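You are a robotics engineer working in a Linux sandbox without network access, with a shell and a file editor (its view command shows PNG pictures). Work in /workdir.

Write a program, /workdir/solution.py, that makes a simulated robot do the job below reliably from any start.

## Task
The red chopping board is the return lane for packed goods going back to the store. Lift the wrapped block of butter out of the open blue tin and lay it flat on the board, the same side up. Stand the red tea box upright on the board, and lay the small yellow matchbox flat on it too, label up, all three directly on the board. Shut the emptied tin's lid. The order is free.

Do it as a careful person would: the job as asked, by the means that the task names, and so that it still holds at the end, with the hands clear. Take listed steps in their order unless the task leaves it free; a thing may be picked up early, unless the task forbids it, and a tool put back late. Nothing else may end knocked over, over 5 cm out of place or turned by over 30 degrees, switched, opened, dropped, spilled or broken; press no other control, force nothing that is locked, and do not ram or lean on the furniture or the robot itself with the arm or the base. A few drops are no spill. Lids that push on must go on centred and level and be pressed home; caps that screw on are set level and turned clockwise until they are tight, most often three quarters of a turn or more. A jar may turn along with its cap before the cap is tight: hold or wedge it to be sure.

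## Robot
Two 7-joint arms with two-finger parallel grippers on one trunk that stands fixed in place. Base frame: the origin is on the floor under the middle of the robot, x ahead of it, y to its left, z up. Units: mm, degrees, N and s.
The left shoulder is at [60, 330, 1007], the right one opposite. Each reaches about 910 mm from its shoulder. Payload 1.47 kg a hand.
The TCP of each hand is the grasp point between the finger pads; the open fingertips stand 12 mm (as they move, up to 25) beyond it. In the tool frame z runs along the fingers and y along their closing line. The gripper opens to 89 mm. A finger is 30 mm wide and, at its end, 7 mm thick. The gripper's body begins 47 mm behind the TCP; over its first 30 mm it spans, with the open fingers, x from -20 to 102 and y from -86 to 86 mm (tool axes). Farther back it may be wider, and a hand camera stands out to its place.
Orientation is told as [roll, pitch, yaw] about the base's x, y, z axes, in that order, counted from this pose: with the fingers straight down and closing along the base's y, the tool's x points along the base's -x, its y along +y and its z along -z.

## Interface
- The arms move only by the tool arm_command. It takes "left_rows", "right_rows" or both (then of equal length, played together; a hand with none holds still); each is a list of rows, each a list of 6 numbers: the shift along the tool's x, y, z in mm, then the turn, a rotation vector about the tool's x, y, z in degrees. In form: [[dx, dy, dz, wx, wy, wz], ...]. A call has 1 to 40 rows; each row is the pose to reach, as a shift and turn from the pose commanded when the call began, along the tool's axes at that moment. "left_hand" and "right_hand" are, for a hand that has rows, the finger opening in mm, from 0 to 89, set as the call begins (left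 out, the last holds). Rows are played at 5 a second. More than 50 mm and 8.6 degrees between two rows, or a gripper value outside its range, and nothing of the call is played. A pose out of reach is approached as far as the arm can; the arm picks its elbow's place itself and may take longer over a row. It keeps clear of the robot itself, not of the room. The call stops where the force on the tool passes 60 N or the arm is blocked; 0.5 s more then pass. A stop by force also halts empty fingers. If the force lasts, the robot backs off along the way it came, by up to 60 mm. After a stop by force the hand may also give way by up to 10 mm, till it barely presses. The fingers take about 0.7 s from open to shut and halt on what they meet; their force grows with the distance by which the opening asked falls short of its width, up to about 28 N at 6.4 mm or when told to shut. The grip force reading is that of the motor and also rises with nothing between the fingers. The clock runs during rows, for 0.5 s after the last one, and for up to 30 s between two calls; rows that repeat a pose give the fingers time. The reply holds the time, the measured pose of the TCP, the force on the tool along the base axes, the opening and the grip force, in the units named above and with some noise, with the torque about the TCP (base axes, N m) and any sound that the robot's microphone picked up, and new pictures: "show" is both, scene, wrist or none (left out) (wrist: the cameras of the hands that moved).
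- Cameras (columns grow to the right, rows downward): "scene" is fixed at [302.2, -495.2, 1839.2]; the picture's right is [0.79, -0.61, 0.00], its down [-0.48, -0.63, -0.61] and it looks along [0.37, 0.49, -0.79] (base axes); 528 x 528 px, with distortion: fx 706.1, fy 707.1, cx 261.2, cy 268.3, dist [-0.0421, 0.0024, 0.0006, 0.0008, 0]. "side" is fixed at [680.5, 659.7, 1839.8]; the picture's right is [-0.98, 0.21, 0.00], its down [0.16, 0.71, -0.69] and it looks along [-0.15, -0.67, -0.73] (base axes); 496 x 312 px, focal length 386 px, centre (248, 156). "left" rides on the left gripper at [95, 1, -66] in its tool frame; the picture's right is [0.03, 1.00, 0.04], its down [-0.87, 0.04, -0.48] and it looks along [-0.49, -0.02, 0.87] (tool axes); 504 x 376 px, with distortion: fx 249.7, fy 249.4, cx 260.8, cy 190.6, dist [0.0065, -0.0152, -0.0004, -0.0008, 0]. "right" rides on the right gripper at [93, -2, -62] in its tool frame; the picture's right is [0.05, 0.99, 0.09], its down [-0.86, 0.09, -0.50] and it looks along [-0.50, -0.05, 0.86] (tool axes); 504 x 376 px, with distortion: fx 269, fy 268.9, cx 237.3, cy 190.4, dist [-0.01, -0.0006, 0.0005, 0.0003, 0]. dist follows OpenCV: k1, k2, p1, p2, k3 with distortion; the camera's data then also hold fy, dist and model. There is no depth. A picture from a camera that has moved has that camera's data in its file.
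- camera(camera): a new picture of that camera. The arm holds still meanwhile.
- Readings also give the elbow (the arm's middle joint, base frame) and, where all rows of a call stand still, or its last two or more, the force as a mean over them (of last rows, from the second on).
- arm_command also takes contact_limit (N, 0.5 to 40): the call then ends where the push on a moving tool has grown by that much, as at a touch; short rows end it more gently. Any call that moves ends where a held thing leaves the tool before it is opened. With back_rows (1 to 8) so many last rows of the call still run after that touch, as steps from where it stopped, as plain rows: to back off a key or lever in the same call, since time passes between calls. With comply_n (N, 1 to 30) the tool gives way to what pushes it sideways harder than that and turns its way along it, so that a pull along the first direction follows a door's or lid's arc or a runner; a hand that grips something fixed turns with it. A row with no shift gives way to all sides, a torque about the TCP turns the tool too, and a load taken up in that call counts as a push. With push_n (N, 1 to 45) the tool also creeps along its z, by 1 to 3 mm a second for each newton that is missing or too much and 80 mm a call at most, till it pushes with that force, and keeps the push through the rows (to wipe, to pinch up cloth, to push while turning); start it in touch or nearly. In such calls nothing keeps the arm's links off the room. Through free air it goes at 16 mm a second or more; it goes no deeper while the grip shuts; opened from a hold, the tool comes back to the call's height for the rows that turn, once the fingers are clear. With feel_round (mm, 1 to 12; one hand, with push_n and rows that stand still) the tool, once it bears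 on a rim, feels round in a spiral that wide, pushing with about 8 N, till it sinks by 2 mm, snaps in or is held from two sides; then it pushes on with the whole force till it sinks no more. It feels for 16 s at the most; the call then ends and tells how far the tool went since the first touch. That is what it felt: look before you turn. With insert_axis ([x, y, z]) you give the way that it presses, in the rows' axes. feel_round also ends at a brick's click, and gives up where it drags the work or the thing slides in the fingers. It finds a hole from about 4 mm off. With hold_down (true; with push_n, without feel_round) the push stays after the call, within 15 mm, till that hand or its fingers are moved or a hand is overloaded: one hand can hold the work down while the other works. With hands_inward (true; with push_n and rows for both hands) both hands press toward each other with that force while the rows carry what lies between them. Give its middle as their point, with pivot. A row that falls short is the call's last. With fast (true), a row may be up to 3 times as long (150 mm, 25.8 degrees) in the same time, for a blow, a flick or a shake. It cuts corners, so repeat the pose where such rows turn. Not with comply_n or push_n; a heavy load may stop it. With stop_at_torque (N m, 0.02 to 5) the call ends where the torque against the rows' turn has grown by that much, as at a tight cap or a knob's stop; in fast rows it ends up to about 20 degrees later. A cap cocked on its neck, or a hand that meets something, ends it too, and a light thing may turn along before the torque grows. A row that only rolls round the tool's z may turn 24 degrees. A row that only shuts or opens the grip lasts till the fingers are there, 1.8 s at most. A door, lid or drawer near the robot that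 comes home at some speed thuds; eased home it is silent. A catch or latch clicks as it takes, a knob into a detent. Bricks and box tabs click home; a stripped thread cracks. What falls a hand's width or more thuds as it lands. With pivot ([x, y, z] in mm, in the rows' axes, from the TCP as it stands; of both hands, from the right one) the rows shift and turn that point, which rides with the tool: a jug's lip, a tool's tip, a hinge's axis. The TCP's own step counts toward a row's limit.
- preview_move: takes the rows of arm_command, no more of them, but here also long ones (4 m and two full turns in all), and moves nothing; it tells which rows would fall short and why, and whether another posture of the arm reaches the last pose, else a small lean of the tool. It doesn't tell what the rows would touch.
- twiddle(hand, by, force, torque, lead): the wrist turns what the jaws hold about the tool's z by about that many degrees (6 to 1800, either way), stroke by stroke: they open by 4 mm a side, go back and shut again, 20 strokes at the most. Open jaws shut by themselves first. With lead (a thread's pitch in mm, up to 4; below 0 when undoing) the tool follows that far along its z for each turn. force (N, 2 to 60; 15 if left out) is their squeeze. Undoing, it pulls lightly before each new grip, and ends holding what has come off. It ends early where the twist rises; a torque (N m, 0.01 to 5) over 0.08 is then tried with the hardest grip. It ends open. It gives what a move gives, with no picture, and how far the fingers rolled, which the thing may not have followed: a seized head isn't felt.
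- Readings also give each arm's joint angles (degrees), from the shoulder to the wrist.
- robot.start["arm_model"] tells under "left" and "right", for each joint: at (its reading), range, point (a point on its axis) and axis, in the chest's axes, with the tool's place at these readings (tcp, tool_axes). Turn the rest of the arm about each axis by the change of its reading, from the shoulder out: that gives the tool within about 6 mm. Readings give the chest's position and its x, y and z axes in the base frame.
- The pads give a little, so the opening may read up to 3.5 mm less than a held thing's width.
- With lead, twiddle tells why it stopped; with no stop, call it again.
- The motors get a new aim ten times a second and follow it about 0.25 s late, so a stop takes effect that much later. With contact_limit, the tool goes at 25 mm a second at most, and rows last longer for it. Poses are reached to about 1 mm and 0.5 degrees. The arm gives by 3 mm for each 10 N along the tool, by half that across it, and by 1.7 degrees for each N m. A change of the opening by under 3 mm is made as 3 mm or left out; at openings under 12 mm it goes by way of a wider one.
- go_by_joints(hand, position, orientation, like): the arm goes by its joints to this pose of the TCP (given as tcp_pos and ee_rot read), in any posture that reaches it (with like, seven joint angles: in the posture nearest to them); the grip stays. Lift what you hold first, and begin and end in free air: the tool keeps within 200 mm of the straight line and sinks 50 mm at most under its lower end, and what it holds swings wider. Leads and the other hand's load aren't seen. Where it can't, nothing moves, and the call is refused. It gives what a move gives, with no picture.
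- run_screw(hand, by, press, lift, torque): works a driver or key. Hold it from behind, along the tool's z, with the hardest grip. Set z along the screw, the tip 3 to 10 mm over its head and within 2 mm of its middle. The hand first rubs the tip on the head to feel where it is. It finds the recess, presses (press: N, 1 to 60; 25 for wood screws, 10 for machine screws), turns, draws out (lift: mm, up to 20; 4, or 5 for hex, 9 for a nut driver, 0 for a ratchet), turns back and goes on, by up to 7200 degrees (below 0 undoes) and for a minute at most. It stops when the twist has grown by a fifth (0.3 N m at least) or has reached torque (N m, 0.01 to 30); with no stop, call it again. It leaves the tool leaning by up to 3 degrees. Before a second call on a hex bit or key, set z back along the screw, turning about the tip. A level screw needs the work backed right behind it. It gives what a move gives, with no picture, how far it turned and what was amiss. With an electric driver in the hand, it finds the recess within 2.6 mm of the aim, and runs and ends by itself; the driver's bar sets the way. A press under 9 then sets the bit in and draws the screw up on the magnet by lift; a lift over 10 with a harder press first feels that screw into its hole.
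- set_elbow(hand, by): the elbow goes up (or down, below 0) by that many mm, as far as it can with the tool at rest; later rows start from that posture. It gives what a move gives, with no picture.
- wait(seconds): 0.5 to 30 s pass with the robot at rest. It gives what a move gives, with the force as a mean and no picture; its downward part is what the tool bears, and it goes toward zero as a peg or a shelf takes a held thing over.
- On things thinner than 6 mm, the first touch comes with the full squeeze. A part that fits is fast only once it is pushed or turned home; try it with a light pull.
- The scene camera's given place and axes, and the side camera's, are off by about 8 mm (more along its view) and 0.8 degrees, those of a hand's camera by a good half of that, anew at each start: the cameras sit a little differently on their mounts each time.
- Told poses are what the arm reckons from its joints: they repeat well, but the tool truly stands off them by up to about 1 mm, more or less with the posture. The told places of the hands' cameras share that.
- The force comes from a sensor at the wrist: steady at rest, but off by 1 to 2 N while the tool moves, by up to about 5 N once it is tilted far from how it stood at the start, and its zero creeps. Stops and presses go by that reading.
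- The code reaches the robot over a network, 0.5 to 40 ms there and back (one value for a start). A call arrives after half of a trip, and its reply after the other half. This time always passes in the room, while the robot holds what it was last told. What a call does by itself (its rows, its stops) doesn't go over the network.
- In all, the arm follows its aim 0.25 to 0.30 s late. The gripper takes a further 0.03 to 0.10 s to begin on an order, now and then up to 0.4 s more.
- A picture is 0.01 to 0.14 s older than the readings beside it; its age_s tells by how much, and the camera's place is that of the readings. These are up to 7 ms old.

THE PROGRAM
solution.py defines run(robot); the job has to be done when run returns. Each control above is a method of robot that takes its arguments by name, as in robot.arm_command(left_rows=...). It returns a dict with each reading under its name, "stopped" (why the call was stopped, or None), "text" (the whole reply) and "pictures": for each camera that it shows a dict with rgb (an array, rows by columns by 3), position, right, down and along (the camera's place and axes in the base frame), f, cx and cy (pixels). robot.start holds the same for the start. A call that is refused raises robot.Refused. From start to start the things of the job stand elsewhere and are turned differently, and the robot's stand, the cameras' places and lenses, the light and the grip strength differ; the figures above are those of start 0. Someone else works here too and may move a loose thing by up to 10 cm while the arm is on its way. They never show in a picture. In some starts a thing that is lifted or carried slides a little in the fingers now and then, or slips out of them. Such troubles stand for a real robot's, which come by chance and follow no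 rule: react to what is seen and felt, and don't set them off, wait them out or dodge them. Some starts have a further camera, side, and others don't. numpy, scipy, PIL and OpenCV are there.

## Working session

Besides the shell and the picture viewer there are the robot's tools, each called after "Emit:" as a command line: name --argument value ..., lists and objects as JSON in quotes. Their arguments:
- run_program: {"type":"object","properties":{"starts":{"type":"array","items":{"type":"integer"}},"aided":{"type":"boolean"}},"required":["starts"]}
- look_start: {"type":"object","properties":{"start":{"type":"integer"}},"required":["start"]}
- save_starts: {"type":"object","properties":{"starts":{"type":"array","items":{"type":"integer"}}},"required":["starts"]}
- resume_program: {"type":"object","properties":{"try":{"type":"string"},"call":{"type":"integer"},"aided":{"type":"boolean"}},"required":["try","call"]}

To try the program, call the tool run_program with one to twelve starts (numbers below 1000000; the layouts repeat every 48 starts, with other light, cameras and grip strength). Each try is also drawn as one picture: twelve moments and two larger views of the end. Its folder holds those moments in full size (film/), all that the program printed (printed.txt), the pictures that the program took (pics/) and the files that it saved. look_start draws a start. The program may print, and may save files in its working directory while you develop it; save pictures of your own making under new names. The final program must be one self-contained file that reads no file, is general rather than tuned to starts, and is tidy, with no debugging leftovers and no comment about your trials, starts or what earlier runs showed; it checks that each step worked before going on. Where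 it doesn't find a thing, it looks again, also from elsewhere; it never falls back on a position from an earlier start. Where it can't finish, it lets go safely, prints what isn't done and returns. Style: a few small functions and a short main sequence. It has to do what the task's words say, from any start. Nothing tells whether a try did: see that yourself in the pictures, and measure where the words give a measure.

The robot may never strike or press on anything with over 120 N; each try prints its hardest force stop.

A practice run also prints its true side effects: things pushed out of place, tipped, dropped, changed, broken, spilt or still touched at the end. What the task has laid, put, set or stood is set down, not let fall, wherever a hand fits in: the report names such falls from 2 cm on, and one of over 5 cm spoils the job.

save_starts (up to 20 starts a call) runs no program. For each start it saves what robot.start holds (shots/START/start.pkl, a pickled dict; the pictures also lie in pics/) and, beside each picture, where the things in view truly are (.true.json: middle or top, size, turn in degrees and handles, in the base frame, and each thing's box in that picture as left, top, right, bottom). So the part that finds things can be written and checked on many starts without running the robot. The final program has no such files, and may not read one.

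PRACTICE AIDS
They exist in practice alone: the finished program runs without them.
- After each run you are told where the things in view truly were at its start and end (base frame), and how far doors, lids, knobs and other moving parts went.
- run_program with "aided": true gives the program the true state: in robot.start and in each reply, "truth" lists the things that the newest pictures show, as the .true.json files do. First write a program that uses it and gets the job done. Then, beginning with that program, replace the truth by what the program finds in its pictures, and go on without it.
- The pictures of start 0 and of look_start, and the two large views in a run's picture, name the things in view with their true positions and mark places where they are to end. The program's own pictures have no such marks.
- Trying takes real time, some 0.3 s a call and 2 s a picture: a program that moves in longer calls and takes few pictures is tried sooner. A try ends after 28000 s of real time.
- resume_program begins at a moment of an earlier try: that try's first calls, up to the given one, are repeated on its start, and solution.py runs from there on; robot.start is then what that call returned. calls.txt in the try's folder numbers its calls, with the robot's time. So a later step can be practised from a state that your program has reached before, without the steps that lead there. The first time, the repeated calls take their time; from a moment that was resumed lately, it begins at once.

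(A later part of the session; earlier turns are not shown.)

View /workdir/dev/m0.png

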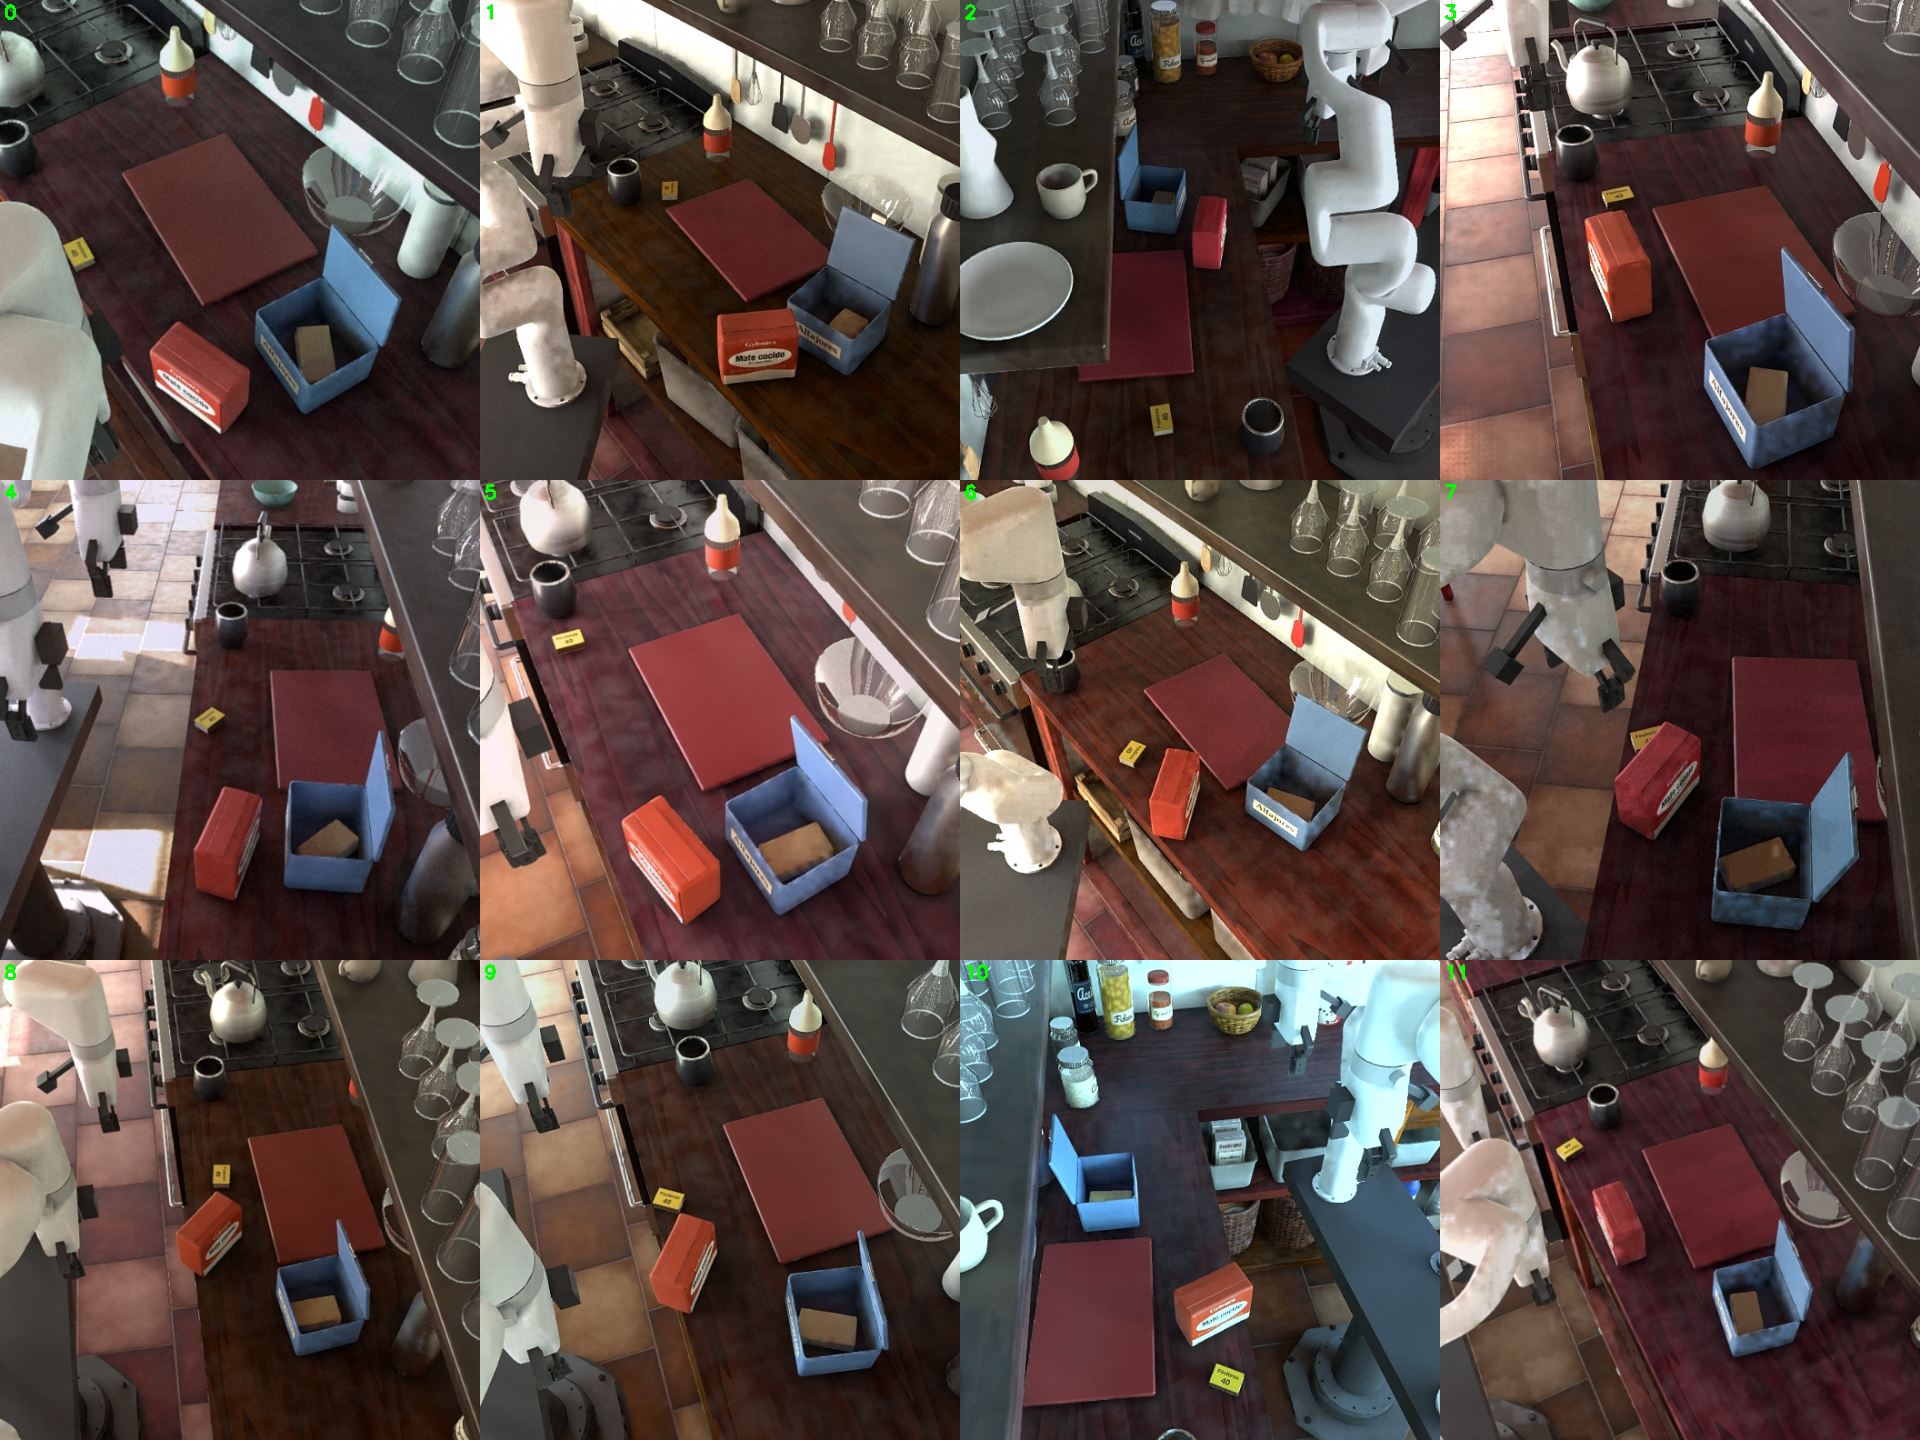

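```bash
cd /workdir && cat dev/truth.py dev/stats.py dev/cam.py dev/mont.py dev/out.sh; ls runs; ls shots/0 shots/0/pics; cat shots/0/pics/000_scene.true.json | head -c 3000
```

```text
import json,glob,pickle,numpy as np
def load(s): return pickle.load(open(f'/workdir/shots/{s}/start.pkl','rb'))
def truth(s):
    th={}
    for f in glob.glob(f'/workdir/shots/{s}/pics/*.true.json'):
        for t in json.load(open(f))['things']: th[t['name']]=t
    return th
import sys; sys.path.insert(0,'/workdir/dev')
from truth import *
np.set_printoptions(precision=0,suppress=True,linewidth=200)
def U(a): return np.array([np.cos(np.radians(a)),np.sin(np.radians(a)),0])
def wrap(a,m=360): return (a+m/2)%m-m/2
def layout(s):
    t=truth(s); L=t['pantry tin lid']; a=np.array(L['axis']); a/=np.linalg.norm(a); n=np.array([a[1],-a[0],0]); c=np.array(L['pivot'])-65*n; c[2]-=2
    return t,c,np.degrees(np.arctan2(n[1],n[0])),L['now']
if __name__=='__main__':
  for s in range(36):
    try: t,c,yaw,lid=layout(s); B=t['chopping board']
    except KeyError: print(s,'missing'); continue
    by=wrap(B['yaw'],180); n=U(by); a=U(by+90); F=lambda p:np.array([np.dot(p,n),np.dot(p,a)])
    sh=[np.array([60,330,0]),np.array([60,-330,0])]
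    d=lambda p:[int(np.hypot(*(np.array(p)-q)[:2])) for q in sh]
    b=np.array(B['centre']); corner=b-75*n-115*a
    bt=t.get('butter'); rel=np.array(bt['centre'])-c if bt else np.zeros(3)
    print('%2d by%4d tin%4d lid%4d'%(s,by,yaw-by,lid),'B',F(b),'T',F(c),'dT',d(c),'dC',d(corner),'tea',F(t['tea box']['centre']) if 'tea box' in t else '', 'mb',F(t['matchbox']['centre']) if 'matchbox' in t else '','cup',F(t['mate cup']['centre']) if 'mate cup' in t else '', 'bt',np.array([rel@U(yaw),rel@U(yaw+90),wrap(bt['yaw']-yaw,180)]) if bt else '')
import numpy as np, cv2
from scipy.spatial.transform import Rotation as Rot
R0=np.diag([-1.,1,-1])
def ori(r,p,y): return Rot.from_euler('xyz',[r,p,y],degrees=True).as_matrix()@R0
def proj(c,P):
    P=np.asarray(P,float); M=np.array([c['right'],c['down'],c['along']]); q=(P-c['position'])@M.T
    x,y=q[...,0]/q[...,2],q[...,1]/q[...,2]
    k1,k2,p1,p2,k3=c.get('dist',[0]*5); r=x*x+y*y; g=1+k1*r+k2*r*r+k3*r**3
    return np.stack([c['f']*(x*g+2*p1*x*y+p2*(r+2*x*x))+c['cx'],c.get('fy',c['f'])*(y*g+p1*(r+2*y*y)+2*p2*x*y)+c['cy']],-1)
def ortho(c,o,u,v,ur,vr,s=4,grid=20,gamma=0.6):
    U,V=np.meshgrid(np.arange(ur[0],ur[1],1/s),np.arange(vr[0],vr[1],1/s))
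    px=proj(c,o+U[...,None]*u+V[...,None]*v).astype(np.float32)
    im=cv2.remap(np.ascontiguousarray(c['rgb'][...,::-1]),px[...,0],px[...,1],cv2.INTER_CUBIC)
    im=(255*(im/255.)**gamma).astype(np.uint8)
    if grid:
      ov=im.copy()
      for a in range(int(np.ceil(ur[0]/grid))*grid,ur[1],grid):
        x=int((a-ur[0])*s); cv2.line(ov,(x,0),(x,im.shape[0]),(0,255,0),1); cv2.putText(im,str(a),(x+1,12),0,0.4,(0,255,255),1)
      for a in range(int(np.ceil(vr[0]/grid))*grid,vr[1],grid):
        y=int((a-vr[0])*s); cv2.line(ov,(0,y),(im.shape[1],y),(0,255,0),1); cv2.putText(im,str(a),(0,y-2),0,0.4,(0,255,255),1)
      im=cv2.addWeighted(im,.75,ov,.25,0)
    return im
import pickle,sys,cv2,numpy as np
def load(s): return pickle.load(open(f'/workdir/shots/{s}/start.pkl','rb'))
def mont(ims,cols,w,h):
    rows=(len(ims)+cols-1)//cols
    M=np.zeros((rows*h,cols*w,3),np.uint8)
    for i,(n,im) in enumerate(ims):
        s=min(w/im.shape[1],h/im.shape[0])
        im=cv2.resize(im,None,fx=s,fy=s,interpolation=cv2.INTER_AREA if s<1 else cv2.INTER_CUBIC)
        im=im[:h,:w].copy()
        cv2.putText(im,str(n),(4,18),0,0.6,(0,255,0),2)
        M[i//cols*h:i//cols*h+im.shape[0],i%cols*w:i%cols*w+im.shape[1]]=im
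    return M
if __name__=='__main__':
    cam=sys.argv[1]; a,b=int(sys.argv[2]),int(sys.argv[3])
    ims=[(s,load(s)['pictures'][cam]['rgb'][...,::-1]) for s in range(a,b) if cam in load(s)['pictures']]
    cv2.imwrite(sys.argv[4],mont(ims,4,480,480 if cam=='scene' else 360))
#!/bin/bash
d=$(ls -d /workdir/runs/*_start$1 | tail -1); cut -c1-${2:-170} $d/printed.txt
003_start0
004_start0
005_start0
006_start20
006_start3
007_start20
007_start3
008_start31
009_start11
010_start25
011_start25
012_start0
012_start10
012_start23
012_start27
013_start10
013_start11
014_start10
014_start11
015_start10
015_start11
016_start11
016_start14
016_start19
016_start20
016_start27
016_start3
016_start34
016_start8
017_start27
shots/0:
pics
start.pkl

shots/0/pics:
000_left.json
000_left.png
000_left.true.json
000_right.json
000_right.png
000_right.true.json
000_scene.json
000_scene.png
000_scene.true.json
000_side.json
000_side.png
000_side.true.json
{"time_s": 0.0, "things": [{"name": "butter", "centre": [696.0, -201.0, 924.0], "size": [100.0, 55.0, 36.0], "yaw": 56.0, "tilt": 0, "foot_top_z": [906.0, 942.0], "box": [324, 358, 370, 424]}, {"name": "chopping board", "centre": [757.0, 155.0, 908.0], "size": [240.0, 360.0, 12.0], "yaw": 172.0, "tilt": 0, "foot_top_z": [902.0, 914.0], "box": [134, 147, 350, 337]}, {"name": "tea box", "centre": [519.0, -134.0, 962.0], "size": [140.0, 70.0, 120.0], "yaw": 106.0, "tilt": 0, "foot_top_z": [902.0, 1022.0], "box": [165, 354, 274, 477]}, {"name": "matchbox", "centre": [497.0, 220.0, 910.0], "size": [55.0, 38.0, 16.0], "yaw": -96.0, "tilt": 0, "foot_top_z": [902.0, 918.0], "box": [69, 261, 105, 299]}, {"name": "pantry tin lid", "centre": [763.0, -198.0, 1069.0], "handles": [[761.0, -198.0, 1142.0]], "moves": "turns", "axis": [0.11, 0.99, 0.0], "pivot":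 [762.0, -198.0, 1004.0], "now": 88.6, "shut_open": [0.0, 105.0], "box": [355, 246, 442, 381]}, {"name": "matchbox tray", "centre": [497.0, 220.0, 907.0], "moves": "slides", "axis": [-0.11, -0.99, 0.0], "now": 0.0, "shut_open": [0.0, 38.0], "box": [82, 284, 104, 297]}]}
```

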